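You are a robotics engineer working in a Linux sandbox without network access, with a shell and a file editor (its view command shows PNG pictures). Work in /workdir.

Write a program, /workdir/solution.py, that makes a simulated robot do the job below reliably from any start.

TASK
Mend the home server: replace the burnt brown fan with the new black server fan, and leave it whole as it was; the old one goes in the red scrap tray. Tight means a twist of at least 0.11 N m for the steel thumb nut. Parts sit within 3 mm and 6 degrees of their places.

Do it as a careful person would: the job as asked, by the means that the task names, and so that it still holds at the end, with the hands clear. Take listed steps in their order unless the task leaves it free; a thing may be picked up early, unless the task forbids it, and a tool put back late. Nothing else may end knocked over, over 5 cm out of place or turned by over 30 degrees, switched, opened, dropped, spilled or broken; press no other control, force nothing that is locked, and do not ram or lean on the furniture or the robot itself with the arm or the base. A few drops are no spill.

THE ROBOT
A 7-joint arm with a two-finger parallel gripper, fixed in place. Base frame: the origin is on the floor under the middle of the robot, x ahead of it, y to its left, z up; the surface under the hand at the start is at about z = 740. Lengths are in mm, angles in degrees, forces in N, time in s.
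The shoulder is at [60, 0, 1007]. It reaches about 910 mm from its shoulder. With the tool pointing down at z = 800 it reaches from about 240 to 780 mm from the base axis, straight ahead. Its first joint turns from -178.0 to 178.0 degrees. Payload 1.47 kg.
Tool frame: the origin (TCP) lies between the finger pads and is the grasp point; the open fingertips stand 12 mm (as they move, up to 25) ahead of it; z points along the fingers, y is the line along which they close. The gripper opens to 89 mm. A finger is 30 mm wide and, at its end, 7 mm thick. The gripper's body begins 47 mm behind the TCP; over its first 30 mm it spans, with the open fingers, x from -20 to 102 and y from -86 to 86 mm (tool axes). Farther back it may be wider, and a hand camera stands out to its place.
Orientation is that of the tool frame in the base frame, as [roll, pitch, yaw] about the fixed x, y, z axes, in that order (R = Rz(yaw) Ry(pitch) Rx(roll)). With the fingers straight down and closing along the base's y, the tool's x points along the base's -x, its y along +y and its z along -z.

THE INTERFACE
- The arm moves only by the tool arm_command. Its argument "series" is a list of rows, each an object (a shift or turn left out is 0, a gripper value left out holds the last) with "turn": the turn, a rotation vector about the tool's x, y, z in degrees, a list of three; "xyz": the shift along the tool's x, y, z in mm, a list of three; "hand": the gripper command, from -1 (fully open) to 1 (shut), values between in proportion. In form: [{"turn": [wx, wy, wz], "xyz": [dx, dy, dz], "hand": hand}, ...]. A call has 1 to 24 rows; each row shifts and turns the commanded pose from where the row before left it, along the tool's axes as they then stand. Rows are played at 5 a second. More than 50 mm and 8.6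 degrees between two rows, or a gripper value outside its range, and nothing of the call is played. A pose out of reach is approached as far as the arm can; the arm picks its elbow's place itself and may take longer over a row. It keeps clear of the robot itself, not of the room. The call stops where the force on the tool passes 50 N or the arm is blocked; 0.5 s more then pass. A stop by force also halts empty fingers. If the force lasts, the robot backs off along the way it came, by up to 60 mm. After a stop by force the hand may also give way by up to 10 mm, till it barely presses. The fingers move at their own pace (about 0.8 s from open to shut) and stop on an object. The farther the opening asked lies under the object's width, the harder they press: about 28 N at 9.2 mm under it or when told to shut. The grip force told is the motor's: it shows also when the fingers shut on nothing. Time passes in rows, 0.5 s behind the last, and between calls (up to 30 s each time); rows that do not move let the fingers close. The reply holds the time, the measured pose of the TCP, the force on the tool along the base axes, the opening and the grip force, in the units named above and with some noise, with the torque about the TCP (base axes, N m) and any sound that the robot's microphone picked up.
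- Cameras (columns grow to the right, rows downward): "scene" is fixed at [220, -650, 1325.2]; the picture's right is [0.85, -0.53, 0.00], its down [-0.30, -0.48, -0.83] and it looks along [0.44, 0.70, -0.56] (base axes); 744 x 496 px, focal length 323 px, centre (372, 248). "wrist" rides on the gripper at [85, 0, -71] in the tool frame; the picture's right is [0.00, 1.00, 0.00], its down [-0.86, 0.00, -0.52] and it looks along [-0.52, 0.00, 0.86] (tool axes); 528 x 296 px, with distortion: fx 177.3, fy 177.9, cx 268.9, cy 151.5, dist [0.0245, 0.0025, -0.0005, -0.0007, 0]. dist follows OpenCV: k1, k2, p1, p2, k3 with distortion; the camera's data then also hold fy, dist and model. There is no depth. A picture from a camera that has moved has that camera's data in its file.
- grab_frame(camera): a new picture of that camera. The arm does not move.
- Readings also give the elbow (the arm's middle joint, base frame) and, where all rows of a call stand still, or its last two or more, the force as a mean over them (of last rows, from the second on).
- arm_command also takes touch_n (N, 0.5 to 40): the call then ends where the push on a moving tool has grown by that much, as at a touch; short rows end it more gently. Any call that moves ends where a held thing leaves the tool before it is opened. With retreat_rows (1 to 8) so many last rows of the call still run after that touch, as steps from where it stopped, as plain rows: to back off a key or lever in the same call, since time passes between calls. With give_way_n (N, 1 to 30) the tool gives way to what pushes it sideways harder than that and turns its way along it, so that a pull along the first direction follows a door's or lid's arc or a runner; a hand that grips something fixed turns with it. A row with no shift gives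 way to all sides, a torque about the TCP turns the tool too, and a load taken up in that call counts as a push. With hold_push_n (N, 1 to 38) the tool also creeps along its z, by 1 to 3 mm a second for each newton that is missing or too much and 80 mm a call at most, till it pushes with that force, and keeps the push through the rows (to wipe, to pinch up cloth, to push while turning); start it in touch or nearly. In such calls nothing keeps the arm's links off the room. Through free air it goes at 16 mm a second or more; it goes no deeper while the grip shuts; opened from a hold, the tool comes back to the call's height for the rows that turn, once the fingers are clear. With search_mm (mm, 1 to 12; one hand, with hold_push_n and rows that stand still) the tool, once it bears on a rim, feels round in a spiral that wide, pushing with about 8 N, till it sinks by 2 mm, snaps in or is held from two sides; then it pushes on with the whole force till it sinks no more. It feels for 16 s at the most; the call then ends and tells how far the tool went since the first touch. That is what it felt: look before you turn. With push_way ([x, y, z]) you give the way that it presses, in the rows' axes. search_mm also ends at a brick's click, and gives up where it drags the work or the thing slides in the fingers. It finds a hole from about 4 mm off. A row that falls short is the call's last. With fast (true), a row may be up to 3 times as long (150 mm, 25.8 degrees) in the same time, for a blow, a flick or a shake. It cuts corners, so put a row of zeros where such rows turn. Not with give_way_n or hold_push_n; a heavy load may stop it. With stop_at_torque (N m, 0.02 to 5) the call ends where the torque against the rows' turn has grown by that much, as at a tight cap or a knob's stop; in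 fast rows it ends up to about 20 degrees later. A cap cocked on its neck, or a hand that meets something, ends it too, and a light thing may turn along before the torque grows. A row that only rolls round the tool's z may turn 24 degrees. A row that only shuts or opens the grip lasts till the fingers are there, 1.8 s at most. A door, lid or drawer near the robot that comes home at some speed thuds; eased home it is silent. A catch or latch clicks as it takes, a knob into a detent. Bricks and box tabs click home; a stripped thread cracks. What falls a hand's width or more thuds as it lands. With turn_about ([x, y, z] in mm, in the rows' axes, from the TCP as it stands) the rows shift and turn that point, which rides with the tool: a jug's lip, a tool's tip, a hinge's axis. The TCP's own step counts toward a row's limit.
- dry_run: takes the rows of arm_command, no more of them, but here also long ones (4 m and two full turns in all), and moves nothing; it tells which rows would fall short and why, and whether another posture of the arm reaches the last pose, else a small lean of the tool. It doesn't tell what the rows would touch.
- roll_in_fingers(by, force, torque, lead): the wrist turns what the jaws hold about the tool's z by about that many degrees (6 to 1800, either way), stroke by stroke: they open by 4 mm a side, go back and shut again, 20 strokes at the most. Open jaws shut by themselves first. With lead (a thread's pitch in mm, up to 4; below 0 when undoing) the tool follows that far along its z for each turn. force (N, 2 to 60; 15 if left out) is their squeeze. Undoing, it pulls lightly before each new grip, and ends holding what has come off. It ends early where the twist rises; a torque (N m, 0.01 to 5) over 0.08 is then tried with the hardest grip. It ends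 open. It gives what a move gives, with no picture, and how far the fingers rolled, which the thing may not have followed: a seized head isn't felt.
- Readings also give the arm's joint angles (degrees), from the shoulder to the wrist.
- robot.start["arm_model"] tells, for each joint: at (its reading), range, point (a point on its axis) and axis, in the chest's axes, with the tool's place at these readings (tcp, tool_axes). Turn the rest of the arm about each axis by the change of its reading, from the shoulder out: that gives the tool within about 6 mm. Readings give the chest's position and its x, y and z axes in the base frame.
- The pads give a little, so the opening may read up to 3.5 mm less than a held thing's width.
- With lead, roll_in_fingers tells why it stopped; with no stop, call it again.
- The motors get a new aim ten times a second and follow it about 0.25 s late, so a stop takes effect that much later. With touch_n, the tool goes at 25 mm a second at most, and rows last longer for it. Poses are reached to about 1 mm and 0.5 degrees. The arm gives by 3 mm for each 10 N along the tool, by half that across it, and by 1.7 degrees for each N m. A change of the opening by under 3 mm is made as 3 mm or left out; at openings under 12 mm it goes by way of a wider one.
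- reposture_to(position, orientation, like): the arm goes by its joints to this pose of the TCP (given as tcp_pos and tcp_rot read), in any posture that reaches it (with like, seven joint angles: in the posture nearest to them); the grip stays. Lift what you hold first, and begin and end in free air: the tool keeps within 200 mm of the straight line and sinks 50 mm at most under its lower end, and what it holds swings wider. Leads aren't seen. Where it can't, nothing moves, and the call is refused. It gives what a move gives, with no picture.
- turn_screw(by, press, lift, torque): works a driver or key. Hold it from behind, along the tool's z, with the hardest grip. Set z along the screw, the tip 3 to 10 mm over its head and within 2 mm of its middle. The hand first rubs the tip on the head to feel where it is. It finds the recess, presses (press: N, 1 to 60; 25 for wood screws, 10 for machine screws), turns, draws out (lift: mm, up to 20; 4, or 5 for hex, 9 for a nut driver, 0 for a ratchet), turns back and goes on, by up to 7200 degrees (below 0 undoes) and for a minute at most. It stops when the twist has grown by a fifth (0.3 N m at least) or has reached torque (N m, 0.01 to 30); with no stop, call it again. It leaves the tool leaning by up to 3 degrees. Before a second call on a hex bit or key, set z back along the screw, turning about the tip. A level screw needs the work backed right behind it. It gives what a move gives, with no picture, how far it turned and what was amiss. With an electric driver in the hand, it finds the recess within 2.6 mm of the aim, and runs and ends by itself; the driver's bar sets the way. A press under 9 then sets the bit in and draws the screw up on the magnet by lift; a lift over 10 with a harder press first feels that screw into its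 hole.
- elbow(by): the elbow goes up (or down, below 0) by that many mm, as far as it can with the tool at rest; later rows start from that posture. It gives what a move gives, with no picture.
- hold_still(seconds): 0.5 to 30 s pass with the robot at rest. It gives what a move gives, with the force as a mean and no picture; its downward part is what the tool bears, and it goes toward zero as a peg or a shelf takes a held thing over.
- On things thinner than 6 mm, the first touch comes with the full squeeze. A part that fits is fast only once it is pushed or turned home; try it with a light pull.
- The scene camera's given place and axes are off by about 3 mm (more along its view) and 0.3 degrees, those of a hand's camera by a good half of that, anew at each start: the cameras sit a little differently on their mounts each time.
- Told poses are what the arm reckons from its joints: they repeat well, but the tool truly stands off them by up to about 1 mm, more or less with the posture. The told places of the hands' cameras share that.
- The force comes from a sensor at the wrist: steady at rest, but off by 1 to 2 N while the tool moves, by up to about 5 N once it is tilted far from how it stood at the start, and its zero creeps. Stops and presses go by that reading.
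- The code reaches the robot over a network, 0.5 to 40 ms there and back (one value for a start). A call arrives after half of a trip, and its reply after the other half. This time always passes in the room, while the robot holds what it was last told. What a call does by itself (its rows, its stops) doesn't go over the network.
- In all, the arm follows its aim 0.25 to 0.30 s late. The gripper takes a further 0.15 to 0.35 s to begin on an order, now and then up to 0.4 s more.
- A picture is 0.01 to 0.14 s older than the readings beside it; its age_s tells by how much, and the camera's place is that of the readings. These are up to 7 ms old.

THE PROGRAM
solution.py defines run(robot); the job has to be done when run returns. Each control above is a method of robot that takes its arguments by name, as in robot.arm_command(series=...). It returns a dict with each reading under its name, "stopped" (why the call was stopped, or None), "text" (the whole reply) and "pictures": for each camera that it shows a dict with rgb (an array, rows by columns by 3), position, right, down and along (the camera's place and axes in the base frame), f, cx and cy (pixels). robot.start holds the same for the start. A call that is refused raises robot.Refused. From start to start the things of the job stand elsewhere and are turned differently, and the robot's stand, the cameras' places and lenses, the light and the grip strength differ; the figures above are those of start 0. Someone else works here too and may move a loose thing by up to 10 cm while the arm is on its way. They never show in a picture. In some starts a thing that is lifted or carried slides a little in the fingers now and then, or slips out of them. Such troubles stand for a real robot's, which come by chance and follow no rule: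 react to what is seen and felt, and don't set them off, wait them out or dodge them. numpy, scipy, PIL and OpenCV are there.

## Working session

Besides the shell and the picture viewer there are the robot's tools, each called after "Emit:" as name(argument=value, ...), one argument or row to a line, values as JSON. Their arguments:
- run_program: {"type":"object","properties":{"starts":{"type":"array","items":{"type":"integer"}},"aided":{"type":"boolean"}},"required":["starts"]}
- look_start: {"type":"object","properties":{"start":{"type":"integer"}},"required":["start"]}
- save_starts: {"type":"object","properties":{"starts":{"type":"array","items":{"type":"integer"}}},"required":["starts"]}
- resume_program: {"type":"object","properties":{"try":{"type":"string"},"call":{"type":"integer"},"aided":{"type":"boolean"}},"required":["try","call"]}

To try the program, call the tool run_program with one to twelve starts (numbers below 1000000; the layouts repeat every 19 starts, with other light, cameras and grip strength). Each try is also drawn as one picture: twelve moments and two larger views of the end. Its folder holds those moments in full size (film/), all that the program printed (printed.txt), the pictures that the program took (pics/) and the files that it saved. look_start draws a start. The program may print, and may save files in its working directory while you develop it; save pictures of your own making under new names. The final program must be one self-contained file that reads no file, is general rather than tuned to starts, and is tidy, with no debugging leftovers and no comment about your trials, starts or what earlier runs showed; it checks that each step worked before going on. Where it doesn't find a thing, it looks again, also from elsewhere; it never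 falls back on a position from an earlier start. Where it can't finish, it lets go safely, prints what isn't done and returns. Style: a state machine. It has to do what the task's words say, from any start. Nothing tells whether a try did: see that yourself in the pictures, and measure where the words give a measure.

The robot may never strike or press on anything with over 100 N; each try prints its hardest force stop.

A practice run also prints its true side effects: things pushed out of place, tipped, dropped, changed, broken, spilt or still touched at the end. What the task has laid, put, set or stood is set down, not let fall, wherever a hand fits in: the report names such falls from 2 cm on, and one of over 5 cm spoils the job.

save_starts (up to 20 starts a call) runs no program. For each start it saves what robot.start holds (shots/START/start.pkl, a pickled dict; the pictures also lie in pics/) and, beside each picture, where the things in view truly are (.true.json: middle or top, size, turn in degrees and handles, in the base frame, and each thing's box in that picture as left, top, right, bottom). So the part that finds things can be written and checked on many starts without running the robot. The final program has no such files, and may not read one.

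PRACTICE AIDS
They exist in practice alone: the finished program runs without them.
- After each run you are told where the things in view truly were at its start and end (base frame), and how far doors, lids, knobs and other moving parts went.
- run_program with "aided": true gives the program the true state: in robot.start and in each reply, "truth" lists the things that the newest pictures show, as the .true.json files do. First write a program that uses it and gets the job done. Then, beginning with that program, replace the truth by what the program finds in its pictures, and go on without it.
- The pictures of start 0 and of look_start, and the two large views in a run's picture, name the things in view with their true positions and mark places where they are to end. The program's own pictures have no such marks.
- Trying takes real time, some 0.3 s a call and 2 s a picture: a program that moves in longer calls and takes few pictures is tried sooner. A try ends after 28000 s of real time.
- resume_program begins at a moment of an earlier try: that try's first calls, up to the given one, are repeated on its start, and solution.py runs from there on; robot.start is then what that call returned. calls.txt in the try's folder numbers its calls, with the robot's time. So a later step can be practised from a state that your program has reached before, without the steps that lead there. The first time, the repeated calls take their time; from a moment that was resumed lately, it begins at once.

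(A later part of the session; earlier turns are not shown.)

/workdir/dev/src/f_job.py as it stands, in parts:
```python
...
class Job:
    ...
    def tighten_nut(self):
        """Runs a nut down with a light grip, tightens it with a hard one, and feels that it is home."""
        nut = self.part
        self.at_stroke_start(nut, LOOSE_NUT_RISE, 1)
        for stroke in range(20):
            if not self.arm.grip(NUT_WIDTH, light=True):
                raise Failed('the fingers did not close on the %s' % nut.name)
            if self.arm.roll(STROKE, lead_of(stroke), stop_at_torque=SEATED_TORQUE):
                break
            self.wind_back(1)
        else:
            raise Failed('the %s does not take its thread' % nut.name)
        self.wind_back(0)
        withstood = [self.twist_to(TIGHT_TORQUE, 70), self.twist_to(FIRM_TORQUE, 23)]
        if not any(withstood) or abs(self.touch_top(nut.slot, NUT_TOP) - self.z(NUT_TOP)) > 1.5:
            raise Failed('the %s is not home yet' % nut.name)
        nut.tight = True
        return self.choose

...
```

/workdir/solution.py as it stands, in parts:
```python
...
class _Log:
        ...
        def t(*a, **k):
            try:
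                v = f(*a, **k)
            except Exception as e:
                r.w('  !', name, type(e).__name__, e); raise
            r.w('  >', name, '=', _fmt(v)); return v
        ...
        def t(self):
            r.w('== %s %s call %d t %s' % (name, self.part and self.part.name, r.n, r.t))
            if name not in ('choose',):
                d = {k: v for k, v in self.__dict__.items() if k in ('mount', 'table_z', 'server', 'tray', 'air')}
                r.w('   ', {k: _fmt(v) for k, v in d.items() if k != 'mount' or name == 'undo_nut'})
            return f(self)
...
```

```bash
cd /workdir && awk '/^== fetch bar/{f=1} f{print; n++} n>40{exit}' runs/028_start139/log.txt | cut -c1-220
```

```text
== fetch bar call 235 t 378.6
    {'table_z': '739.60', 'server': 'F(363.2,587.9,-44.07)', 'tray': 'F(192.4,745.5,-33.63)', 'air': '0.00'}
  > grasp_for = P(609.1,429.6,769.6,f450.8,l0,t0)
236 arm_ 18  t 383.0 [609.4, 429.6, 860.1] [179.9, 0.1, 90.8] F [0.5, -0.1, 0.1] T 0.0 w 44.1 0.0 J [14, -12, 74, -48] e [0.2, 0.1, 0.5] 
237 PIC black server fan [326, 624, 765] y-44.0 t0
  > find_bar = F(609.8,430.2,271.35)
  > spot = F(609.8,430.2,271.35)
  > grasp_for = P(609.8,430.2,769.6,f451.4,l0,t0)
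238 arm_ 3  t 385.4 [609.9, 430.5, 814.6] [179.8, 0.1, 91.2] F [0.2, 0.0, 0.2] T 0.0 w 44.1 0.1 J [13, -12, 68, -48] e [0.2, 0.3, -0.0] 
239 PIC 
  > find_bar = F(609.5,430.2,270.85)
  > spot = F(609.5,430.2,270.85)
  > grasp_for = P(609.5,430.2,769.6,f450.8,l0,t0)
  > lower_round P(609.5,430.2,769.6,f450.8,l0,t0) 30
240 arm_ 2  t 388.3 [609.7, 430.6, 791.8] [180.0, 0.1, 91.0] F [0.3, -0.3, 0.1] T 0.0 w 29.9 0.0 J [13, -12, 66, -48] e [0.2, 0.4, 0.2] 
241 arm_ 6 {'touch_n': 6} t 390.1 [609.9, 430.9, 769.9] [180.0, 0.1, 91.0] F [0.3, -0.1, 0.3] T 0.0 w 29.9 0.3 J [13, -13, 64, -48] e [0.4, 0.7, 0.3] 
242 arm_ 1  t 391.4 [610.0, 430.8, 769.1] [180.0, 0.1, 91.0] F [0.3, -0.1, 0.2] T 0.0 w 0.0 22.7 J [13, -13, 64, -48] e [0.5, 0.6, -0.5] 
PRINT fetch: the fingers did not close on the bar
== recover bar call 242 t 391.4
    {'table_z': '739.60', 'server': 'F(363.2,587.9,-44.07)', 'tray': 'F(192.4,745.5,-33.63)', 'air': '0.00'}
243 arm_ 6  t 393.1 [609.7, 431.2, 859.5] [180.0, 0.1, 91.0] F [0.2, 0.0, 0.1] T 0.0 w 0.0 22.4 J [14, -12, 74, -48] e [0.2, 1.0, -0.1] 
== fetch bar call 243 t 393.1
    {'table_z': '739.60', 'server': 'F(363.2,587.9,-44.07)', 'tray': 'F(192.4,745.5,-33.63)', 'air': '0.00'}
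  > grasp_for = P(609.5,430.2,769.6,f450.8,l0,t0)
244 arm_ 3  t 394.3 [609.7, 430.8, 814.3] [-179.8, 0.3, 91.0] F [0.6, -0.1, 0.0] T -0.01 w 44.4 0.2 J [13, -12, 69, -48] e [0.2, 0.6, -0.3] 
245 PIC blue fan bar [626, 374, 748] y-90.0 t0
  > find_bar = F(625.8,414.2,270.35)
  > spot = F(625.8,414.2,270.35)
  > grasp_for = P(625.8,414.2,769.6,f450.3,l0,t0)
246 arm_ 4  t 397.0 [609.7, 430.5, 859.5] [180.0, 0.1, 91.0] F [0.4, 0.0, 0.2] T 0.0 w 44.4 0.1 J [14, -12, 74, -48] e [0.2, 0.3, -0.1] 
247 arm_ 2  t 397.9 [626.4, 414.7, 860.1] [-180.0, 0.1, 90.5] F [0.5, -0.1, 0.0] T 0.0 w 44.4 0.1 J [13, -12, 76, -50] e [0.5, 0.5, 0.5] 
248 PIC 
  > find_bar = F(625.9,389.9,269.84)
  > spot = F(625.9,389.9,269.84)
  > grasp_for = P(625.9,389.9,769.6,f449.8,l0,t0)
249 arm_ 2  t 400.2 [626.3, 390.4, 859.7] [-180.0, 0.1, 90.0] F [0.4, -0.2, 0.1] T 0.0 w 44.4 0.0 J [14, -11, 71, -50] e [0.4, 0.5, 0.1] 
250 PIC 
  > find_bar = F(626.1,375.5,269.84)
  > spot = F(626.1,375.5,269.84)
  > grasp_for = P(626.1,375.5,769.6,f449.8,l0,t0)
251 arm_ 4  t 402.8 [626.3, 376.4, 814.9] [-180.0, 0.1, 90.0] F [0.3, 0.1, 0.1] T 0.0 w 44.4 0.0 J [13, -12, 64, -51] e [0.2, 0.8, 0.3] 
```

```bash
cd /workdir && ls -t dev | head -20; ls runs | tail -22; for f in $(ls -t dev/*.py | head -4); do echo "--- $f"; head -c 200 $f; done
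```

```text
shim.py
t_light.py
t_tray.py
t_park.py
src_v4
t_map.py
table77.pkl
t_cov.py
t_plan.py
j.py
src_v3
t_fits3.py
t_fits.py
t_fits2.py
t_r2.py
src
src_v2
src_v1
slips.py
t_nutfit.py
019_start110
019_start111
019_start112
019_start113
019_start114
019_start115
020_start104
021_start104
022_start104
023_start104
028_start134
028_start139
028_start145
028_start171
028_start175
028_start177
028_start178
028_start185
028_start186
028_start192
028_start196
028_start198
--- dev/shim.py


# ======== development logging (not part of the final program) ========
import pickle as _pk, traceback as _tb, time as _time
_SKIP = ('time_s', 'tcp_pos', 'tcp_rot', 'force', 'wrist_torque', 'grip_--- dev/t_light.py
from t_common import *
rows=[];ims=[]
for s in range(120,200):
    d=pickle.load(open(f'/workdir/shots/{s}/start.pkl','rb')); a=np.asarray(d['pictures']['wrist']['rgb']).astype(np.float32)
    g=a.mea--- dev/t_tray.py
from t_map import *
data=[]
for run in sorted(glob.glob('/workdir/runs/01[5689]*')):
    run=os.path.basename(run)
    try: log,m,z,srv=env(run)
    except Exception: continue
    pics=[int(x) for x i--- dev/t_park.py
from t_map import *
class R:
    Refused=KeyError
    start=pickle.load(open('/workdir/shots/13/start.pkl','rb'))
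ims=[]
for run in sys.argv[1:]:
    log,m,z,srv=env(run); j=Job(R()); j.table_z=z; j.s
```

```bash
cd /workdir && sed -n '/^318 /,/^336 /p' runs/028_start134/log.txt | cut -c1-230; echo; sed -n '/^320 /,/^332 /p' runs/028_start175/log.txt | cut -c1-230
```

```text
318 arm_ 9 {'stop_at_torque': 0.12} t 526.8 [403.5, 436.2, 816.4] [-179.9, -0.4, -48.3] F [-2.2, -3.4, 1.0] T 0.01 w 18.9 15.5 J [-19, 12, 47, 92] e [0.2, -1.1, 0.5] 
319 arm_ 1  t 528.4 [403.5, 436.2, 816.5] [-179.9, -0.4, -48.3] F [-0.2, 0.1, 0.0] T 0.0 w 29.9 0.0 J [-19, 11, 47, 93] e [0.2, -1.1, 0.6] 
320 arm_ 9  t 530.8 [403.7, 437.4, 815.7] [-179.8, 0.0, 152.1] F [-0.1, -0.2, -0.1] T 0.0 w 29.9 0.0 J [18, -12, 47, -92] e [0.4, 0.1, -0.2] 
321 arm_ 1  t 532.7 [403.2, 437.4, 816.9] [180.0, 0.1, 152.1] F [0.0, -0.3, 0.2] T 0.0 w 20.0 17.0 J [18, -12, 47, -92] e [-0.1, 0.1, 1.0] 
322 arm_ 9 {'stop_at_torque': 0.12} t 534.0 [403.0, 436.8, 816.2] [-179.7, 0.1, 107.2] F [-0.6, 0.0, -0.1] T -0.06 w 18.4 16.1 J [11, -7, 47, -51] e [-0.3, -0.5, 0.7] stopped in row 3: the torque grew by the amount asked; the comm
323 arm_ 1  t 535.5 [403.0, 436.9, 816.2] [-179.7, 0.1, 107.3] F [-0.1, 0.0, -0.1] T 0.0 w 29.9 0.1 J [11, -7, 47, -51] e [0.0, 0.1, 0.0] 
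324 arm_ 3  t 536.7 [403.1, 436.7, 816.7] [-179.8, 0.4, 52.0] F [0.0, -0.1, 0.1] T 0.01 w 29.9 0.1 J [2, -1, 47, 0] e [0.1, -0.1, 0.5] 
325 arm_ 1  t 537.8 [402.3, 437.2, 815.5] [-179.8, 0.4, 52.1] F [-1.8, 1.2, -0.1] T 0.03 w 19.6 28.0 J [2, -1, 47, 0] e [-0.7, 0.4, -0.7] 
326 arm_ 24 {'stop_at_torque': 0.2} t 539.5 [402.3, 437.3, 815.5] [-179.9, 0.4, 44.3] F [-1.6, 1.4, -0.1] T -0.02 w 19.6 27.5 J [1, 0, 47, 8] e [-0.7, 0.5, -0.7] stopped in row 4: the torque grew by the amount asked; the commanded
327 arm_ 1  t 540.6 [402.4, 437.3, 815.5] [-179.9, 0.4, 44.3] F [-0.1, 0.0, -0.2] T 0.01 w 36.3 0.1 J [1, 0, 47, 8] e [0.1, 0.0, 0.0] 
328 arm_ 1  t 541.8 [402.3, 437.4, 815.5] [-179.9, 0.4, 44.4] F [-0.6, 0.1, -0.3] T 0.02 w 19.6 27.6 J [1, 0, 47, 8] e [0.0, 0.1, 0.0] 
329 arm_ 24 {'stop_at_torque': 0.27} t 550.3 [402.1, 437.4, 815.4] [180.0, 0.1, 21.9] F [0.0, 0.1, 0.1] T 0.13 w 20.0 28.0 J [-3, 2, 46, 29] e [-0.2, 0.1, -0.1] 
330 arm_ 1  t 551.7 [402.1, 437.4, 815.5] [179.9, 0.1, 21.4] F [-0.1, 0.1, 0.1] T 0.01 w 36.1 0.0 J [-3, 2, 46, 29] e [-0.2, 0.1, 0.0] 
331 arm_ 3  t 552.8 [403.5, 437.2, 860.9] [180.0, 0.1, 21.4] F [-0.2, 0.1, -0.2] T 0.0 w 0.0 22.8 J [-3, 2, 52, 29] e [0.3, -0.1, 0.6] 
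332 arm_ 2  t 553.8 [403.0, 437.0, 839.5] [179.9, 0.2, 21.4] F [-0.2, 0.0, 0.1] T 0.0 w 0.0 23.1 J [-3, 2, 50, 29] e [-0.3, -0.3, -0.3] 
333 arm_ 16 {'touch_n': 3} t 556.8 [403.5, 437.2, 825.0] [179.9, 0.2, 21.4] F [-0.4, -0.5, 0.4] T 0.0 w 0.0 22.1 J [-3, 2, 48, 29] e [0.2, -0.1, 9.2] stopped in row 12: the force on the tool changed by as much as was asked; the co
334 arm_ 2  t 557.7 [403.5, 437.7, 861.0] [180.0, 0.1, 21.4] F [-0.3, 0.0, 0.1] T 0.0 w 0.0 22.4 J [-3, 1, 52, 30] e [0.3, 0.4, 0.7] 
  > touch_top = 800.50
== fetch right nut call 334 t 557.7
    {'table_z': '740.30', 'server': 'F(463.7,370.7,-47.78)', 'tray': 'F(334.5,572.0,-54.80)', 'air': '0.00'}
  > grasp_for = P(592.2,230.5,767.3,f123.4,l0,t0)
335 arm_ 14  t 561.1 [593.6, 231.1, 860.4] [179.9, 0.0, 123.7] F [0.0, 0.1, 0.0] T 0.0 w 43.7 0.0 J [7, -4, 54, -98] e [1.3, 0.6, 0.1] 
336 PIC blue fan bar [462, 371, 793] y-48.0 t0 ; steel thumb nut [403, 437, 794] y-118.0 t0 ; steel thumb nut [592, 231, 746] y-6.0 t0

320 arm_ 9  t 565.8 [426.1, 386.4, 815.3] [-179.8, 0.5, 146.6] F [-0.1, -0.2, 0.5] T 0.0 w 29.9 0.0 J [18, -11, 45, -92] e [0.5, -0.3, 0.2] 
321 arm_ 1  t 567.9 [426.0, 386.2, 815.3] [-179.8, 0.5, 146.5] F [0.1, -0.4, 0.4] T 0.0 w 20.1 16.8 J [18, -11, 45, -92] e [0.4, -0.5, 0.2] 
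322 arm_ 9 {'stop_at_torque': 0.12} t 569.0 [426.2, 385.9, 815.2] [179.9, 0.3, 109.1] F [-0.3, -0.8, 0.8] T -0.1 w 18.4 16.1 J [12, -7, 44, -57] e [0.6, -0.8, 0.5] stopped in row 3: the torque grew by the amount asked; the command
323 arm_ 1  t 570.2 [426.2, 385.9, 815.2] [179.9, 0.3, 109.6] F [0.0, 0.0, 0.1] T 0.0 w 29.9 0.0 J [12, -7, 44, -58] e [0.0, 0.0, 0.0] 
324 arm_ 3  t 571.6 [426.3, 386.1, 815.1] [179.9, 0.4, 46.9] F [0.1, 0.2, 0.2] T 0.0 w 29.9 0.0 J [2, -2, 44, 1] e [0.1, 0.2, -0.1] 
325 arm_ 1  t 573.0 [426.2, 386.0, 815.1] [179.9, 0.4, 46.9] F [-0.2, 0.4, 0.3] T 0.0 w 20.1 28.5 J [2, -2, 44, 1] e [0.0, 0.1, -0.1] 
326 arm_ 24 {'stop_at_torque': 0.2} t 574.0 [426.2, 386.2, 815.1] [179.6, 0.3, 45.5] F [-0.4, 0.5, 0.4] T -0.07 w 20.1 28.0 J [2, -2, 44, 2] e [0.0, 0.3, -0.1] stopped in row 3: the torque grew by the amount asked; the commanded p
327 arm_ 1  t 575.4 [426.2, 386.1, 815.0] [179.6, 0.3, 45.6] F [-0.3, 0.1, 0.5] T 0.0 w 36.0 0.1 J [2, -2, 44, 2] e [0.0, -0.1, -0.1] 
328 arm_ 1  t 576.8 [426.2, 386.2, 815.1] [179.6, 0.3, 45.6] F [-0.3, 0.0, 0.5] T -0.02 w 20.1 27.9 J [2, -2, 44, 2] e [0.0, 0.0, 0.0] 
329 arm_ 24 {'stop_at_torque': 0.27} t 585.0 [426.2, 386.1, 815.0] [179.6, 0.3, 23.0] F [-0.3, 0.4, 0.5] T 0.08 w 19.6 27.7 J [-1, 0, 44, 23] e [0.0, -0.1, -0.1] 
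330 arm_ 1  t 586.2 [426.2, 386.1, 815.0] [179.6, 0.3, 22.5] F [-0.1, 0.2, 0.3] T 0.0 w 35.5 0.2 J [-1, 0, 44, 24] e [0.0, -0.1, -0.1] 
331 arm_ 3  t 587.4 [425.2, 386.8, 860.1] [179.9, 0.0, 22.5] F [0.0, -0.1, 0.2] T -0.01 w 0.0 22.4 J [-1, 0, 50, 24] e [-0.5, 0.1, 0.6] 
332 arm_ 2  t 588.4 [425.2, 386.5, 839.3] [179.9, 0.1, 22.5] F [-0.2, 0.0, 0.4] T 0.0 w 0.0 22.7 J [-1, 0, 47, 24] e [-0.5, -0.2, 0.3] 
```

```bash
cd /workdir && for r in 020 021 022 023; do echo "== $r"; ls runs/${r}_start104; head -c 1800 runs/${r}_start104/printed.txt; done; ls /tmp/*.py 2>/dev/null | head
```

```text
== 020
calls.txt
film
film.png
pics
printed.txt
solution.py
nut [(43.0, 794.0)]
grip 20.3 0.01 18.4 [(43.0, 794.0)]
-1 21:-0.09/18.4 22:-0.10/18.4 23:-0.04/18.4 24:-0.04/18.4 25:-0.04/18.4 26:-0.02/18.4 27:-0.03/18.4 28:-0.09/18.4 29:-0.03/18.4 30:-0.02/18.4 [(53.0, 794.0)] 31:-0.04/18.4 32:-0.02/18.4 34:-0.03/18.4 36:-0.02/18.4 38:-0.04/18.4 40:-0.02/18.4 42:-0.02/18.4 44:-0.02/18.4 46:-0.02/18.4 48:-0.02/18.4 [(71.0, 794.0)] 50:-0.02/18.4 52:-0.01/18.4 54:-0.02/18.4 56:-0.01/18.4 58:-0.01/18.4 60:-0.02/18.4 62:-0.01/18.4 64:-0.01/18.4 66:-0.01/18.4 68:-0.01/18.4 [(90.0, 794.0)] 70:-0.01/18.4 72:-0.01/18.4 74:-0.01/18.4 76:-0.01/18.4 78:-0.01/18.4 80:-0.01/18.4 82:0.00/18.4 84:0.00/18.4 86:-0.01/18.4 88:-0.01/18.4 [(111.0, 794.0)]
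1 87:0.03/18.4 86:0.03/18.4 85:0.02/18.4 84:0.03/18.4 83:0.03/18.4 82:0.03/18.4 81:0.03/18.4 80:0.03/18.4 79:0.03/18.4 78:0.04/18.4 [(101.0, 794.0)] 77:0.03/18.4 76:0.03/18.4 75:0.04/18.4 74:0.03/18.4 73:0.03/18.4 72:0.02/18.4 71:0.03/18.4 70:0.04/18.4 69:0.04/18.4 68:0.03/18.4 [(91.0, 794.0)] 67:0.04/18.4 66:0.03/18.4 65:0.03/18.4 64:0.03/18.4 63:0.03/18.4 62:0.03/18.4 61:0.03/18.4 60:0.03/18.4 59:0.03/18.4 58:0.03/18.4 [(81.0, 794.0)] 57:0.04/18.4 56:0.04/18.4 55:0.04/18.4 54:0.04/18.4 53:0.05/18.4 52:0.03/18.4 51:0.04/18.4 50:0.04/18.4 49:0.05/18.4 48:0.04/18.4 [(71.0, 794.0)] 47:0.04/18.4 46:0.05/18.4 45:0.05/18.4 44:0.05/18.4 43:0.06/18.4 42:0.05/18.4 41:0.05/18.4 40:0.05/18.4 39:0.05/18.4 38:0.06/18.4 [(61.0, 794.0)] 37:0.11/18.4 36:0.06/18.4 35:0.04/18.4 34:0.07/18.4 33:0.07/18.4 32:0.05/18.4 31:0.09/18.4 30:0.08/18.4 29:0.08/18.4 28:0.07/18.4 [(51.0, 794.0)] 27:0.14/18.4 26:0.07/18.4 25:0.08/18.4 24:0.13/18.4 23:0.15/18.4 22:0.09/18.4 21:0.16/18.4 20:0.10/18.4 19:0.13/18.4 18:0.12/18.4 [(41.0, 794.0)]
[(41.0, 794.0)]
== 021
calls.txt
film
film.png
pics
printed.txt
solution.py
nut [43.0]
grip 20.3 0.01 18.4 [43.0]
0.08 t0 0.01 k 0 20.0 0.0 18.4 [43.0] stopped in row 2: the torque grew by the amount asked; the commanded pose is now the measured one []
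0.11 t0 0.01 k 0 19.7 -0.05 18.4 [42.0] stopped in row 3: the torque grew by the amount asked; the commanded pose is now the measured one []
0.14 t0 0.01 k 0 19.4 -0.05 18.4 [42.0] stopped in row 3: the torque grew by the amount asked; the commanded pose is now the measured one []
0.17 t0 0.02 k 0 18.8 -0.05 18.4 [42.0] stopped in row 4: the torque grew by the amount asked; the commanded pose is now the measured one []
0.2 t0 0.01 k 0 18.0 -0.04 18.4 [41.0] stopped in row 4: the torque grew by the amount asked; the commanded pose is now the measured one []
0.23 t0 0.01 k 0 14.9 -0.01 18.4 [38.0] stopped in row 8: the torque grew by the amount asked; the commanded pose is now the measured one []
0.26 t0 0.02 k 0 11.0 -0.06 18.4 [35.0] stopped in row 10: the torque grew by the amount asked; the commanded pose is now the measured one []
0.3 t0 0.01 k 1 -1.1 -0.02 18.9 [24.0] stopped in row 3: the torque grew by the amount asked; the commanded pose is now the measured one []
0.35 t0 0.03 k 2 -36.7 0.08 20.1 [10.0] None []
0.4 t0 0.01 k 2 -61.3 0.05 18.9 [9.0] stopped in row 3: the torque grew by the amount asked; the commanded pose is now the measured one []
0.45 t0 0.01 k 2 -97.0 0.11 19.6 [2.0] None []
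0.5 t0 0.05 k 2 -133.1 0.22 20.1 [-3.0] None []
0.6 t0 -0.01 k 2 -166.6 0.25 18.9 [-4.0] None []
[-4.0]
== 022
calls.txt
film
film.png
pics
printed.txt
solution.py
nut [43.0]
stopped in row 17: the torque grew by the amount asked; the commanded pose is now the measured one [-0.02, -0.02, -0.08] [29.0]
-1 [(0.05, 0.05, 18.4, [30.0], 'stopped in row 3:'), (0.07, 0.02, 18.4, [30.0], 'stopped in row 4:'), (0.09, 0.0, 18.4, [30.0], 'stopped in row 4:'), (0.11, -0.01, 18.4, [30.0], 'stopped in row 4:'), (0.13, 0.01, 18.4, [31.0], 'stopped in row 4:'), (0.15, 0.01, 18.4, [35.0], 'None')]
[35.0]
== 023
calls.txt
film
film.png
pics
printed.txt
solution.py
nut [-41.0]
-1 [(0.05, -0.03, 19.6, [-40.0], 'stopped in row 3:'), (0.07, -0.02, 19.6, [-40.0], 'stopped in row 4:'), (0.09, -0.02, 19.6, [-35.0], 'None')]
[-35.0]
/tmp/c.py
/tmp/c2.py
/tmp/c3.py
/tmp/cov.py
/tmp/e1.py
/tmp/e10.py
/tmp/e2.py
/tmp/e3.py
/tmp/e4.py
/tmp/e5.py
```

```bash
cd /workdir && tail -40 runs/022_start104/solution.py
```

```text
import numpy as np
def yaw(robot,p):
    l=robot.grab_frame(camera='wrist')
    return [t['yaw'] for t in l.get('truth') or [] if 'nut' in t['name'] and 'centre' in t and np.hypot(t['centre'][0]-p[0],t['centre'][1]-p[1])<20]
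def probe(robot,p,way,thrs):
    out=[]
    for thr in thrs:
        robot.arm_command(series=[{'hand':0.3}]); l=robot.arm_command(series=[{'hand':1}]); t0=l['wrist_torque'][2]
        l=robot.arm_command(series=[{'turn':[0,0,0.3*way]}]*16,stop_at_torque=thr)
        out.append((thr,t0,l['grip_width'],yaw(robot,p),str(l['stopped'])[:17]))
        if not l['stopped']: break
    print(way,out)
def run(robot):
    p=robot.start['tcp_pos']; print('nut',yaw(robot,p))
    if robot.start['time_s']>300:
        l=robot.arm_command(series=[{'hand':1}])
        l=robot.arm_command(series=[{'turn':[0,0,1]}]*24,stop_at_torque=0.28); print(l['stopped'],l['wrist_torque'],yaw(robot,p))
    probe(robot,p,-1,(0.05,0.07,0.09,0.11,0.13,0.15,0.17,0.19,0.21,0.24,0.27))
    robot.arm_command(series=[{'hand':0}]); print(yaw(robot,p))
```

```bash
cd /workdir && cat > dev/x_probe.py <<'EOF'
import numpy as np
def yaw(robot,p):
    l=robot.grab_frame(camera='wrist')
    return [t['yaw'] for t in l.get('truth') or [] if 'nut' in t['name'] and 'centre' in t and np.hypot(t['centre'][0]-p[0],t['centre'][1]-p[1])<20]
def run(robot):
    p=robot.start['tcp_pos']; print('nut',yaw(robot,p))
    for _ in range(10):
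        l=robot.arm_command(series=[{'hand':1}])
        if l['grip_width']<18.6: break
        robot.arm_command(series=[{'hand':0.3}]); robot.arm_command(series=[{'turn':[0,0,-6]}])
    out=[]
    for thr in (0.08,0.11,0.13,0.15,0.17,0.19,0.21,0.24,0.27):
        robot.arm_command(series=[{'hand':0.3}]); l=robot.arm_command(series=[{'hand':1}]); t0=l['wrist_torque'][2]; y0=l['tcp_rot'][2]
        l=robot.arm_command(series=[{'turn':[0,0,0.3]}]*16,stop_at_torque=thr)
        out.append('%.2f: t0 %.2f w %.1f turned %.1f %s %s'%(thr,t0,l['grip_width'],y0-l['tcp_rot'][2],yaw(robot,p),str(l['stopped'])[11:17]))
        if not l['stopped']: break
    print('\n'.join(out))
    robot.arm_command(series=[{'hand':0}])
EOF
cp dev/x_probe.py solution.py
```

```text
(no output)
```

Emit:
resume_program(
  try="028_start175",
  call=330,
  aided=true,
)

```text
start 175: the program ran to its end; ended at 659 s after 64 calls; force stops 0; side effects: none; picture: runs/029_start175/film.png
truly, at the start (base frame, mm): open home server middle [519.0, 370.0, 770.0], turned -23.0 degrees; black server fan middle [463.0, 371.0, 765.0], turned -23.0 degrees; black server fan middle [641.0, 195.0, 760.0], turned 157.0 degrees; black server fan middle [559.0, 331.0, 765.0], turned -23.0 degrees; blue fan bar middle [511.0, 351.0, 793.0], turned -23.0 degrees; steel thumb nut middle [428.0, 386.0, 794.0], turned -23.0 degrees; steel thumb nut middle [594.0, 316.0, 794.0], turned -23.0 degrees; burnt brown fan middle [511.0, 351.0, 765.0], turned -23.0 degrees; red scrap tray top [356.0, 555.0, 744.0], turned -44.0 degrees; red scrap tray middle [356.0, 555.0, 754.0], turned -44.0 degrees
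truly, at the end (base frame, mm): open home server middle [518.0, 370.0, 770.0], turned -23.0 degrees; black server fan middle [462.0, 371.0, 765.0], turned -23.0 degrees; black server fan middle [510.0, 351.0, 765.0], turned -23.0 degrees; black server fan middle [558.0, 331.0, 765.0], turned -23.0 degrees; blue fan bar middle [509.0, 350.0, 793.0], turned -23.0 degrees; steel thumb nut middle [427.0, 386.0, 794.0], turned -63.0 degrees; steel thumb nut middle [675.0, 256.0, 746.0], turned 27.0 degrees; burnt brown fan middle [355.0, 556.0, 764.0], turned -45.0 degrees; red scrap tray middle [356.0, 555.0, 754.0], turned -44.0 degrees; server leaflet middle [641.0, 602.0, 883.0], turned -45.0 degrees
nut [-58.0]
0.08: t0 0.00 w 20.1 turned 0.1 [-58.0] row 3:
0.11: t0 -0.01 w 20.1 turned 0.2 [-58.0] row 4:
0.13: t0 -0.01 w 20.1 turned 0.2 [-58.0] row 4:
0.15: t0 -0.01 w 20.1 turned 0.1 [-58.0] row 4:
0.17: t0 0.00 w 20.1 turned 0.8 [-59.0] row 5:
0.19: t0 -0.01 w 20.1 turned 1.2 [-60.0] row 8:
0.21: t0 0.00 w 20.1 turned 1.3 [-61.0] row 7:
0.24: t0 0.01 w 20.1 turned 4.3 [-63.0]
```

Emit:
resume_program(
  try="028_start134",
  call=330,
  aided=true,
)

```text
start 134: the program ran to its end; ended at 599 s after 44 calls; force stops 0; side effects: none; picture: runs/030_start134/film.png
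truly, at the start (base frame, mm): open home server middle [479.0, 385.0, 770.0], turned -48.0 degrees; black server fan middle [429.0, 410.0, 765.0], turned -48.0 degrees; black server fan middle [654.0, 124.0, 760.0], turned 28.0 degrees; black server fan middle [498.0, 333.0, 765.0], turned -48.0 degrees; blue fan bar middle [463.0, 371.0, 793.0], turned -48.0 degrees; steel thumb nut middle [403.0, 438.0, 794.0], turned -48.0 degrees; steel thumb nut middle [524.0, 304.0, 794.0], turned -48.0 degrees; burnt brown fan middle [463.0, 371.0, 765.0], turned -48.0 degrees; red scrap tray top [334.0, 572.0, 744.0], turned -54.0 degrees
truly, at the end (base frame, mm): open home server middle [478.0, 385.0, 770.0], turned -48.0 degrees; black server fan middle [428.0, 409.0, 765.0], turned -48.0 degrees; black server fan middle [463.0, 371.0, 765.0], turned -48.0 degrees; black server fan middle [498.0, 332.0, 765.0], turned -48.0 degrees; blue fan bar middle [462.0, 371.0, 793.0], turned -48.0 degrees; steel thumb nut middle [403.0, 437.0, 794.0], turned -122.0 degrees; burnt brown fan middle [333.0, 573.0, 764.0], turned -55.0 degrees; red scrap tray top [334.0, 572.0, 744.0], turned -54.0 degrees; red scrap tray middle [334.0, 572.0, 754.0], turned -54.0 degrees; server leaflet middle [715.0, 439.0, 883.0], turned -54.0 degrees
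nut [-118.0]
0.08: t0 0.00 w 18.4 turned 0.1 [-118.0] row 3:
0.11: t0 0.01 w 18.4 turned 0.2 [-118.0] row 3:
0.13: t0 0.01 w 18.4 turned 0.1 [-118.0] row 3:
0.15: t0 0.00 w 18.4 turned 0.2 [-118.0] row 3:
0.17: t0 0.01 w 18.4 turned 0.3 [-118.0] row 4:
0.19: t0 0.01 w 18.4 turned 0.3 [-118.0] row 4:
0.21: t0 0.01 w 18.4 turned 1.2 [-119.0] row 7:
0.24: t0 -0.02 w 18.9 turned 4.6 [-122.0]
```

```bash
cd /workdir && sed -i 's/self.twist_to(FIRM_TORQUE, 23)/self.twist_to(FIRM_TORQUE, 47)/' dev/src/f_job.py && cat dev/src/b_view.py dev/src/c_find.py
```

```text
# ---------------------------------------------------------------- pictures

class View:
    """A picture and its camera; `mount` is the camera's turn and shift away from its told place."""

    def __init__(self, picture, mount=np.zeros(6)):
        self.picture = picture
        self.rgb = np.asarray(picture['rgb'])
        self.focal = np.array([picture['f'], picture.get('fy', picture['f'])], float)
        self.centre = np.array([picture['cx'], picture['cy']], float)
        self.lens = np.array(picture.get('dist', np.zeros(5)), float)
        self.clear = np.ones(self.rgb.shape[:2], np.uint8)
        self.remount(mount)

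    def remount(self, mount):
        told = np.array([self.picture['right'], self.picture['down'], self.picture['along']], float)
        self.axes = Rotation.from_rotvec(mount[:3], degrees=True).as_matrix() @ told
        self.position = np.asarray(self.picture['position'], float) + mount[3:] @ told

    def project(self, points):
        seen = (np.asarray(points, float) - self.position) @ self.axes.T
        depth = np.maximum(seen[..., 2], 1.0)
        x, y = seen[..., 0] / depth, seen[..., 1] / depth
        k1, k2, p1, p2, k3 = self.lens
        r = np.minimum(x * x + y * y, 9.0)
        gain = 1 + r * (k1 + r * (k2 + r * k3))
        bent = np.stack([x * gain + 2 * p1 * x * y + p2 * (r + 2 * x * x),
                         y * gain + 2 * p2 * x * y + p1 * (r + 2 * y * y)], -1)
        return np.clip(bent * self.focal + self.centre, -5000, 5000)

    def hide(self, corners):
        """Leaves out the part of the picture that a convex body covers."""
        outline = cv2.convexHull(np.round(self.project(corners)).astype(np.int32))
        cv2.fillConvexPoly(self.clear, outline, 0)

    def hide_fingers(self, tcp, axes, opening):
        pad, tip = opening / 2, finger_tip(opening)
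        for side in (-1, 1):
            finger = [(x, side * y, z) for x in (-17, 17)
                      for y, z in ((pad - 1, tip + 2), (pad + 10, tip + 2), (pad - 1, -20), (pad + 20, -20))]
            link = [(x, side * y, z) for x in (-20, 20)
                    for y, z in ((pad, tip - 38), (pad + 26, tip - 38), (min(pad, 20), -50), (pad + 52, -50))]
            self.hide(tcp + np.array(finger) @ axes.T)
            self.hide(tcp + np.array(link) @ axes.T)
        self.hide(tcp + np.array([(x, y, z) for x in (-20, 22) for y in (-86, 86) for z in (-44, -70)]) @ axes.T)


def finger_tip(opening):
    """How far the fingertips stand ahead of the TCP."""
    return float(np.interp(opening, (28, 45, 60, 89), (FINGER_TIP, 23.5, 21, 12)))


class Plan:
    """What a view shows of a level plane, as seen from straight above; columns run along u, rows along v."""

    def __init__(self, view, frame, z, half, step):
        self.frame, self.z, self.step, self.camera = frame, z, step, view.position
        self.middle = np.round(np.broadcast_to(half, 2) / step).astype(int)
        self.u, self.v = np.meshgrid(*[np.arange(-n, n + 1) * step for n in self.middle])
        self.xy = frame.point(self.u, self.v)
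        pixels = view.project(np.dstack([self.xy, np.full(self.u.shape, z)])).astype(np.float32)
        self.rgb = cv2.remap(view.rgb, pixels, None, cv2.INTER_CUBIC,
                             borderMode=cv2.BORDER_REPLICATE).astype(np.float32)
        self.seen = cv2.remap(view.clear, pixels, None, cv2.INTER_NEAREST) > 0
        self.grey = self.rgb.mean(axis=2)

    def point(self, column, row):
        return self.frame.point((column - self.middle[0]) * self.step, (row - self.middle[1]) * self.step)

    def cells(self, points):
        """Column and row at which points of any height show."""
        stretch = (self.camera[2] - self.z) / (self.camera[2] - points[..., 2:])
        return self.frame.local(self.camera + (points - self.camera) * stretch) / self.step + self.middle

    def read(self, image, points):
        """The image's values where a table of points shows."""
        return cv2.remap(image.astype(np.float32), self.cells(points).astype(np.float32), None, cv2.INTER_LINEAR)

    def ring_mean(self, image, inner, outer):
        n = int(outer / self.step) + 1
        radius = np.hypot(*np.mgrid[-n:n + 1, -n:n + 1]) * self.step
        ring = np.clip(np.minimum(radius - inner, outer - radius) / self.step + 0.5, 0, 1)
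        return cv2.filter2D(image.astype(np.float32), -1, (ring / ring.sum()).astype(np.float32))


def peak(score):
    """Column and row of the highest score, finer than a pixel, and that score."""
    row, column = np.unravel_index(np.argmax(score[1:-1, 1:-1]), np.subtract(score.shape, 2))
    near = score[row:row + 3, column:column + 3]
    shifts = [np.clip((a - c) / min(2 * (a - 2 * b + c), -1e-9), -0.5, 0.5) for a, b, c in (near[1], near[:, 1])]
    return column + 1 + shifts[0], row + 1 + shifts[1], float(near[1, 1])


def find_nut(view, guess, z, within):
    """The middle of a nut's top face near the guess: an even, colourless disc round a dark hole."""
    step = 0.4 if within < 25 else 0.8
    plan = Plan(view, Frame(guess), z, within + 15, step)
    face = plan.ring_mean(plan.grey, 4.2, 8.2)
    unevenness = np.sqrt(np.maximum(plan.ring_mean(plan.grey ** 2, 4.2, 8.2) - face ** 2, 0))
    hole = face - plan.ring_mean(plan.grey, -1, 3.0)
    outline = np.sqrt(np.maximum(plan.ring_mean(plan.grey ** 2, 11.5, 14) + face ** 2
                                 - 2 * face * plan.ring_mean(plan.grey, 11.5, 14), 0))
    tint = plan.ring_mean(np.ptp(plan.rgb, axis=2), 4.2, 8.2)
    score = hole / (unevenness + 0.03 * face + 1)
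    score *= (outline > 0.1 * face) & (tint < 0.33 * face) & (plan.ring_mean(plan.seen, -1, 7) > 0.99)
    score *= np.hypot(plan.u, plan.v) <= within
    column, row, best = peak(score)
    if best < 1.2:
        return None
    close = distance_map(plan, column, row) < 2.0
    column, row, _ = peak(cv2.GaussianBlur(hole, (0, 0), 0.8 / step) * close)
    return plan.point(column, row)


def distance_map(plan, column, row):
    return np.hypot(plan.u - (column - plan.middle[0]) * plan.step, plan.v - (row - plan.middle[1]) * plan.step)


def calibrate(sightings, bar, z):
    """Fits the hand camera's mount and the bar's frame to sightings (picture, side, pixel) of the two nuts."""
    def misfit(values):
        frame = bar.moved(*values[6:])
        errors = [View(picture, values[:6]).project(at(frame.point(side * STUD_SPAN / 2), z)) - pixel
                  for picture, side, pixel in sightings]
        return np.concatenate([np.ravel(errors) / 0.4, values[:3] / 0.3, values[3:6] / (2, 2, 4)])

    fit = least_squares(misfit, np.zeros(9), loss='soft_l1', f_scale=2.0)
    return fit.x[:6], bar.moved(*fit.x[6:]), 0.4 * float(np.median(np.abs(fit.fun[:-6])))


def blueness(rgb):
    red, green, blue = np.moveaxis(rgb, -1, 0)
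    return np.clip((blue - np.maximum(red, 0.4 * red + 0.6 * green)) / (blue + 25) / 0.4 - 0.25, 0, 1)


def redness(rgb):
    red, green, blue = np.moveaxis(rgb, -1, 0)
    return np.clip((red - green - np.abs(green - blue)) / (red + 15) / 0.16 - 0.8, 0, 1)


def brownness(rgb):
    red, green, blue = np.moveaxis(rgb, -1, 0)
    warmth = np.clip((red - blue) / (red + blue + 15) / 0.05 - 1.5, 0, 1)
    return warmth * (red > green) * (green > 0.3 * red + 0.7 * blue)


def greyness(rgb):
    return np.clip(4 - np.ptp(rgb, axis=-1) / (rgb.mean(axis=-1) + 10) / 0.085, 0, 1)


def box(u, v, length, width):
    """Signed distance from a rectangle's outline, below zero inside."""
    return np.maximum(np.abs(u) - length / 2, np.abs(v) - width / 2)


def arrow_shape(u, v):
    across = np.abs(u - ARROW_OFFSET)
    shaft = box(across, v + 4.8, 4.2, 18.0)
    head = np.maximum(2.7 - v, 0.86 * across + 0.51 * (v - 13.4))
    return np.minimum(shaft, head), box(u - 2, v, 36, 27) < 0


def bar_shape(u, v):
    hole = 3.25 - np.hypot(np.abs(u) - STUD_SPAN / 2, v)
    return np.maximum(box(u, v, *BAR_SIZE), hole), (box(u, v, *BAR_SIZE) < 9) & (np.abs(u) > 20)


def bar_hole_shape(u, v):
    return np.maximum(np.abs(v) - BAR_SIZE[1] / 2, 3.25 - np.hypot(u, v)), box(u, v, 14, 12) < 0


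def clamped_bar_shape(u, v):
    return box(u, v, STUD_SPAN - NUT_WIDTH, BAR_SIZE[1] + 2), box(u, v, 290, 70) < 0


def tray_shape(u, v):
    return box(u, v, *TRAY_SIZE), box(u, v, *TRAY_SIZE) < 25


def match(plan, image, shape, radius, turns, faint, allowed=True):
    """Where a shape, bright on dark, fits the image best: its frame and the correlation.

    `shape` gives the signed distance from its outline and the part of the plane that counts;
    a contrast as low as `faint` is marked down."""
    n = int(radius / plan.step)
    grid = np.dstack(np.meshgrid(*[np.arange(-n, n + 1) * plan.step] * 2))
    seen = plan.seen.astype(np.float32)
    image = (image * seen).astype(np.float32)

    def total(values, weights):
        return cv2.filter2D(values, -1, weights.astype(np.float32), borderType=cv2.BORDER_CONSTANT)

    best, best_score = None, -1.0
    for turn in turns:
        outline, counts = shape(*np.moveaxis(Frame((0, 0), turn).local(grid), -1, 0))
        weight = counts / counts.sum()
        drawn = np.clip(0.5 - outline / (2 * plan.step), 0, 1)
        share = np.maximum(total(seen, weight), 0.05)
        mean, drawn_mean = total(image, weight) / share, total(seen, weight * drawn) / share
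        spread = np.maximum(total(image ** 2, weight) / share - mean ** 2, 0)
        full_spread = np.sum(weight * drawn ** 2) - np.sum(weight * drawn) ** 2
        drawn_spread = np.maximum(total(seen, weight * drawn ** 2) / share - drawn_mean ** 2, 0.6 * full_spread)
        joint = total(image, weight * drawn) / share - mean * drawn_mean
        score = joint / np.sqrt((spread + faint ** 2) * drawn_spread) * np.minimum(share / 0.6, 1) * allowed
        column, row, top = peak(score)
        if top > best_score:
            best, best_score = Frame(plan.point(column, row), plan.frame.yaw + turn), top
    return best, best_score


def find_shape(view, guess, z, within, turn_range, shape, radius, paint, faint, steps):
    """Matches a shape near a guessed frame, first roughly and then finely."""
    turn_step = min(np.degrees(2.5 * steps[0] / radius), 9.0)
    for step in steps:
        plan = Plan(view, guess, z, within + radius, step)
        turns = np.arange(-(turn_range // turn_step), turn_range // turn_step + 1) * turn_step
        guess, score = match(plan, paint(plan.rgb), shape, radius, turns, faint, np.hypot(plan.u, plan.v) <= within)
        within, turn_range, turn_step = 3 * step, min(turn_range, turn_step), turn_step / 5
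    return guess, score


def brightness(rgb):
    return rgb.mean(axis=2)


def find_fan(view, guess, z, within, turn_range=180):
    """A fan by the white arrow on its top; the arrow points along the frame's v."""
    frame, score = find_shape(view, guess, z, within, turn_range, arrow_shape, 26, brightness, 10, (1.0, 0.4))
    top = Plan(view, frame.moved(-4), z, (9, 10), 1.0).grey
    arrow = Plan(view, frame.moved(ARROW_OFFSET), z, (1, 8), 1.0).grey
    return frame if score > 0.68 and arrow.mean() > 2 * top.mean() else None


def find_bar(view, guess, z, within, turn_range=90):
    frame, score = find_shape(view, guess, z, within, turn_range, bar_shape, 114, blueness, 0.1, (2.0, 0.7))
    return frame if score > 0.7 else None


def find_tray(view, guess, z, within):
    frame, score = find_shape(view, guess, z, within, 90, tray_shape, 115, redness, 0.1, (5.0, 2.5))
    return frame if score > 0.7 else None


def find_clamped_bars(view, around, z, within, count):
    """The likeliest places of a blue bar between two nuts, best first, each with its score."""
    plan = Plan(view, Frame(around), z, within + 150, 5.0)
    allowed = np.hypot(plan.u, plan.v) <= within
    found = []
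    for _ in range(count):
        rough, score = match(plan, blueness(plan.rgb), clamped_bar_shape, 150, range(-90, 90, 6), 0.05, allowed)
        if score < 0.45:
            break
        allowed &= rough.gap(plan.xy, (0, 0)) > 100
        found.append(find_shape(view, rough, z, 12, 6, clamped_bar_shape, 150, blueness, 0.05, (2.0,)))
    return sorted(found, key=lambda entry: -entry[1])


def texture(plan):
    """The fine pattern of a plan, free of its lighting."""
    fine, broad = (cv2.GaussianBlur(plan.grey, (0, 0), width / plan.step) for width in (1.2 * plan.step, 8))
    return (fine - broad) / (broad + 20) * cv2.erode(plan.seen.astype(np.uint8), np.ones((9, 9)))


class Likeness:
    """The server's looks from one pose of the hand, by which it is found again as its parts come and go."""

    def __init__(self, view, frame, z):
        self.z = z
        self.patterns = {}
        for step in (2.5, 1.0):
            plan = Plan(view, frame, z, (135, 130), step)
            lasting = (box(plan.u, plan.v - CASE_OFFSET, *CASE_SIZE) < -4) & (np.abs(plan.v) > 24)
            self.patterns[step] = (texture(plan) * lasting).astype(np.float32)

    def best(self, view, guess, step, within, turns):
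        pattern = self.patterns[step]
        found = []
        for turn in turns:
            plan = Plan(view, guess.moved(0, 0, turn), self.z, np.add((135, 130), within), step)
            image = texture(plan).astype(np.float32)
            energy = cv2.matchTemplate(image ** 2, (pattern != 0).astype(np.float32), cv2.TM_CCORR)
            score = cv2.matchTemplate(image, pattern, cv2.TM_CCORR) / np.sqrt((energy + 1) * np.sum(pattern ** 2))
            column, row, top = peak(score)
            found.append((top, plan.point(column + pattern.shape[1] // 2, row + pattern.shape[0] // 2)))
        scores = np.array([top for top, _ in found])
        index, _, top = peak(np.tile(np.pad(scores, 1, 'reflect'), (3, 1)))
        return Frame(found[int(scores.argmax())][1], guess.yaw + np.interp(index - 1, range(len(turns)), turns)), top

    def find(self, view, guess):
        """The bar's frame as the view shows it, or None."""
        frame, score = self.best(view, guess, 1.0, 6, np.arange(-1.5, 1.6, 0.5))
        if score < 0.7:
            rough, _ = self.best(view, guess, 2.5, 130, np.arange(-40, 41, 2.5))
            frame, score = self.best(view, rough, 1.0, 8, np.arange(-2.5, 2.6, 0.5))
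        return frame if score > 0.3 else None
```

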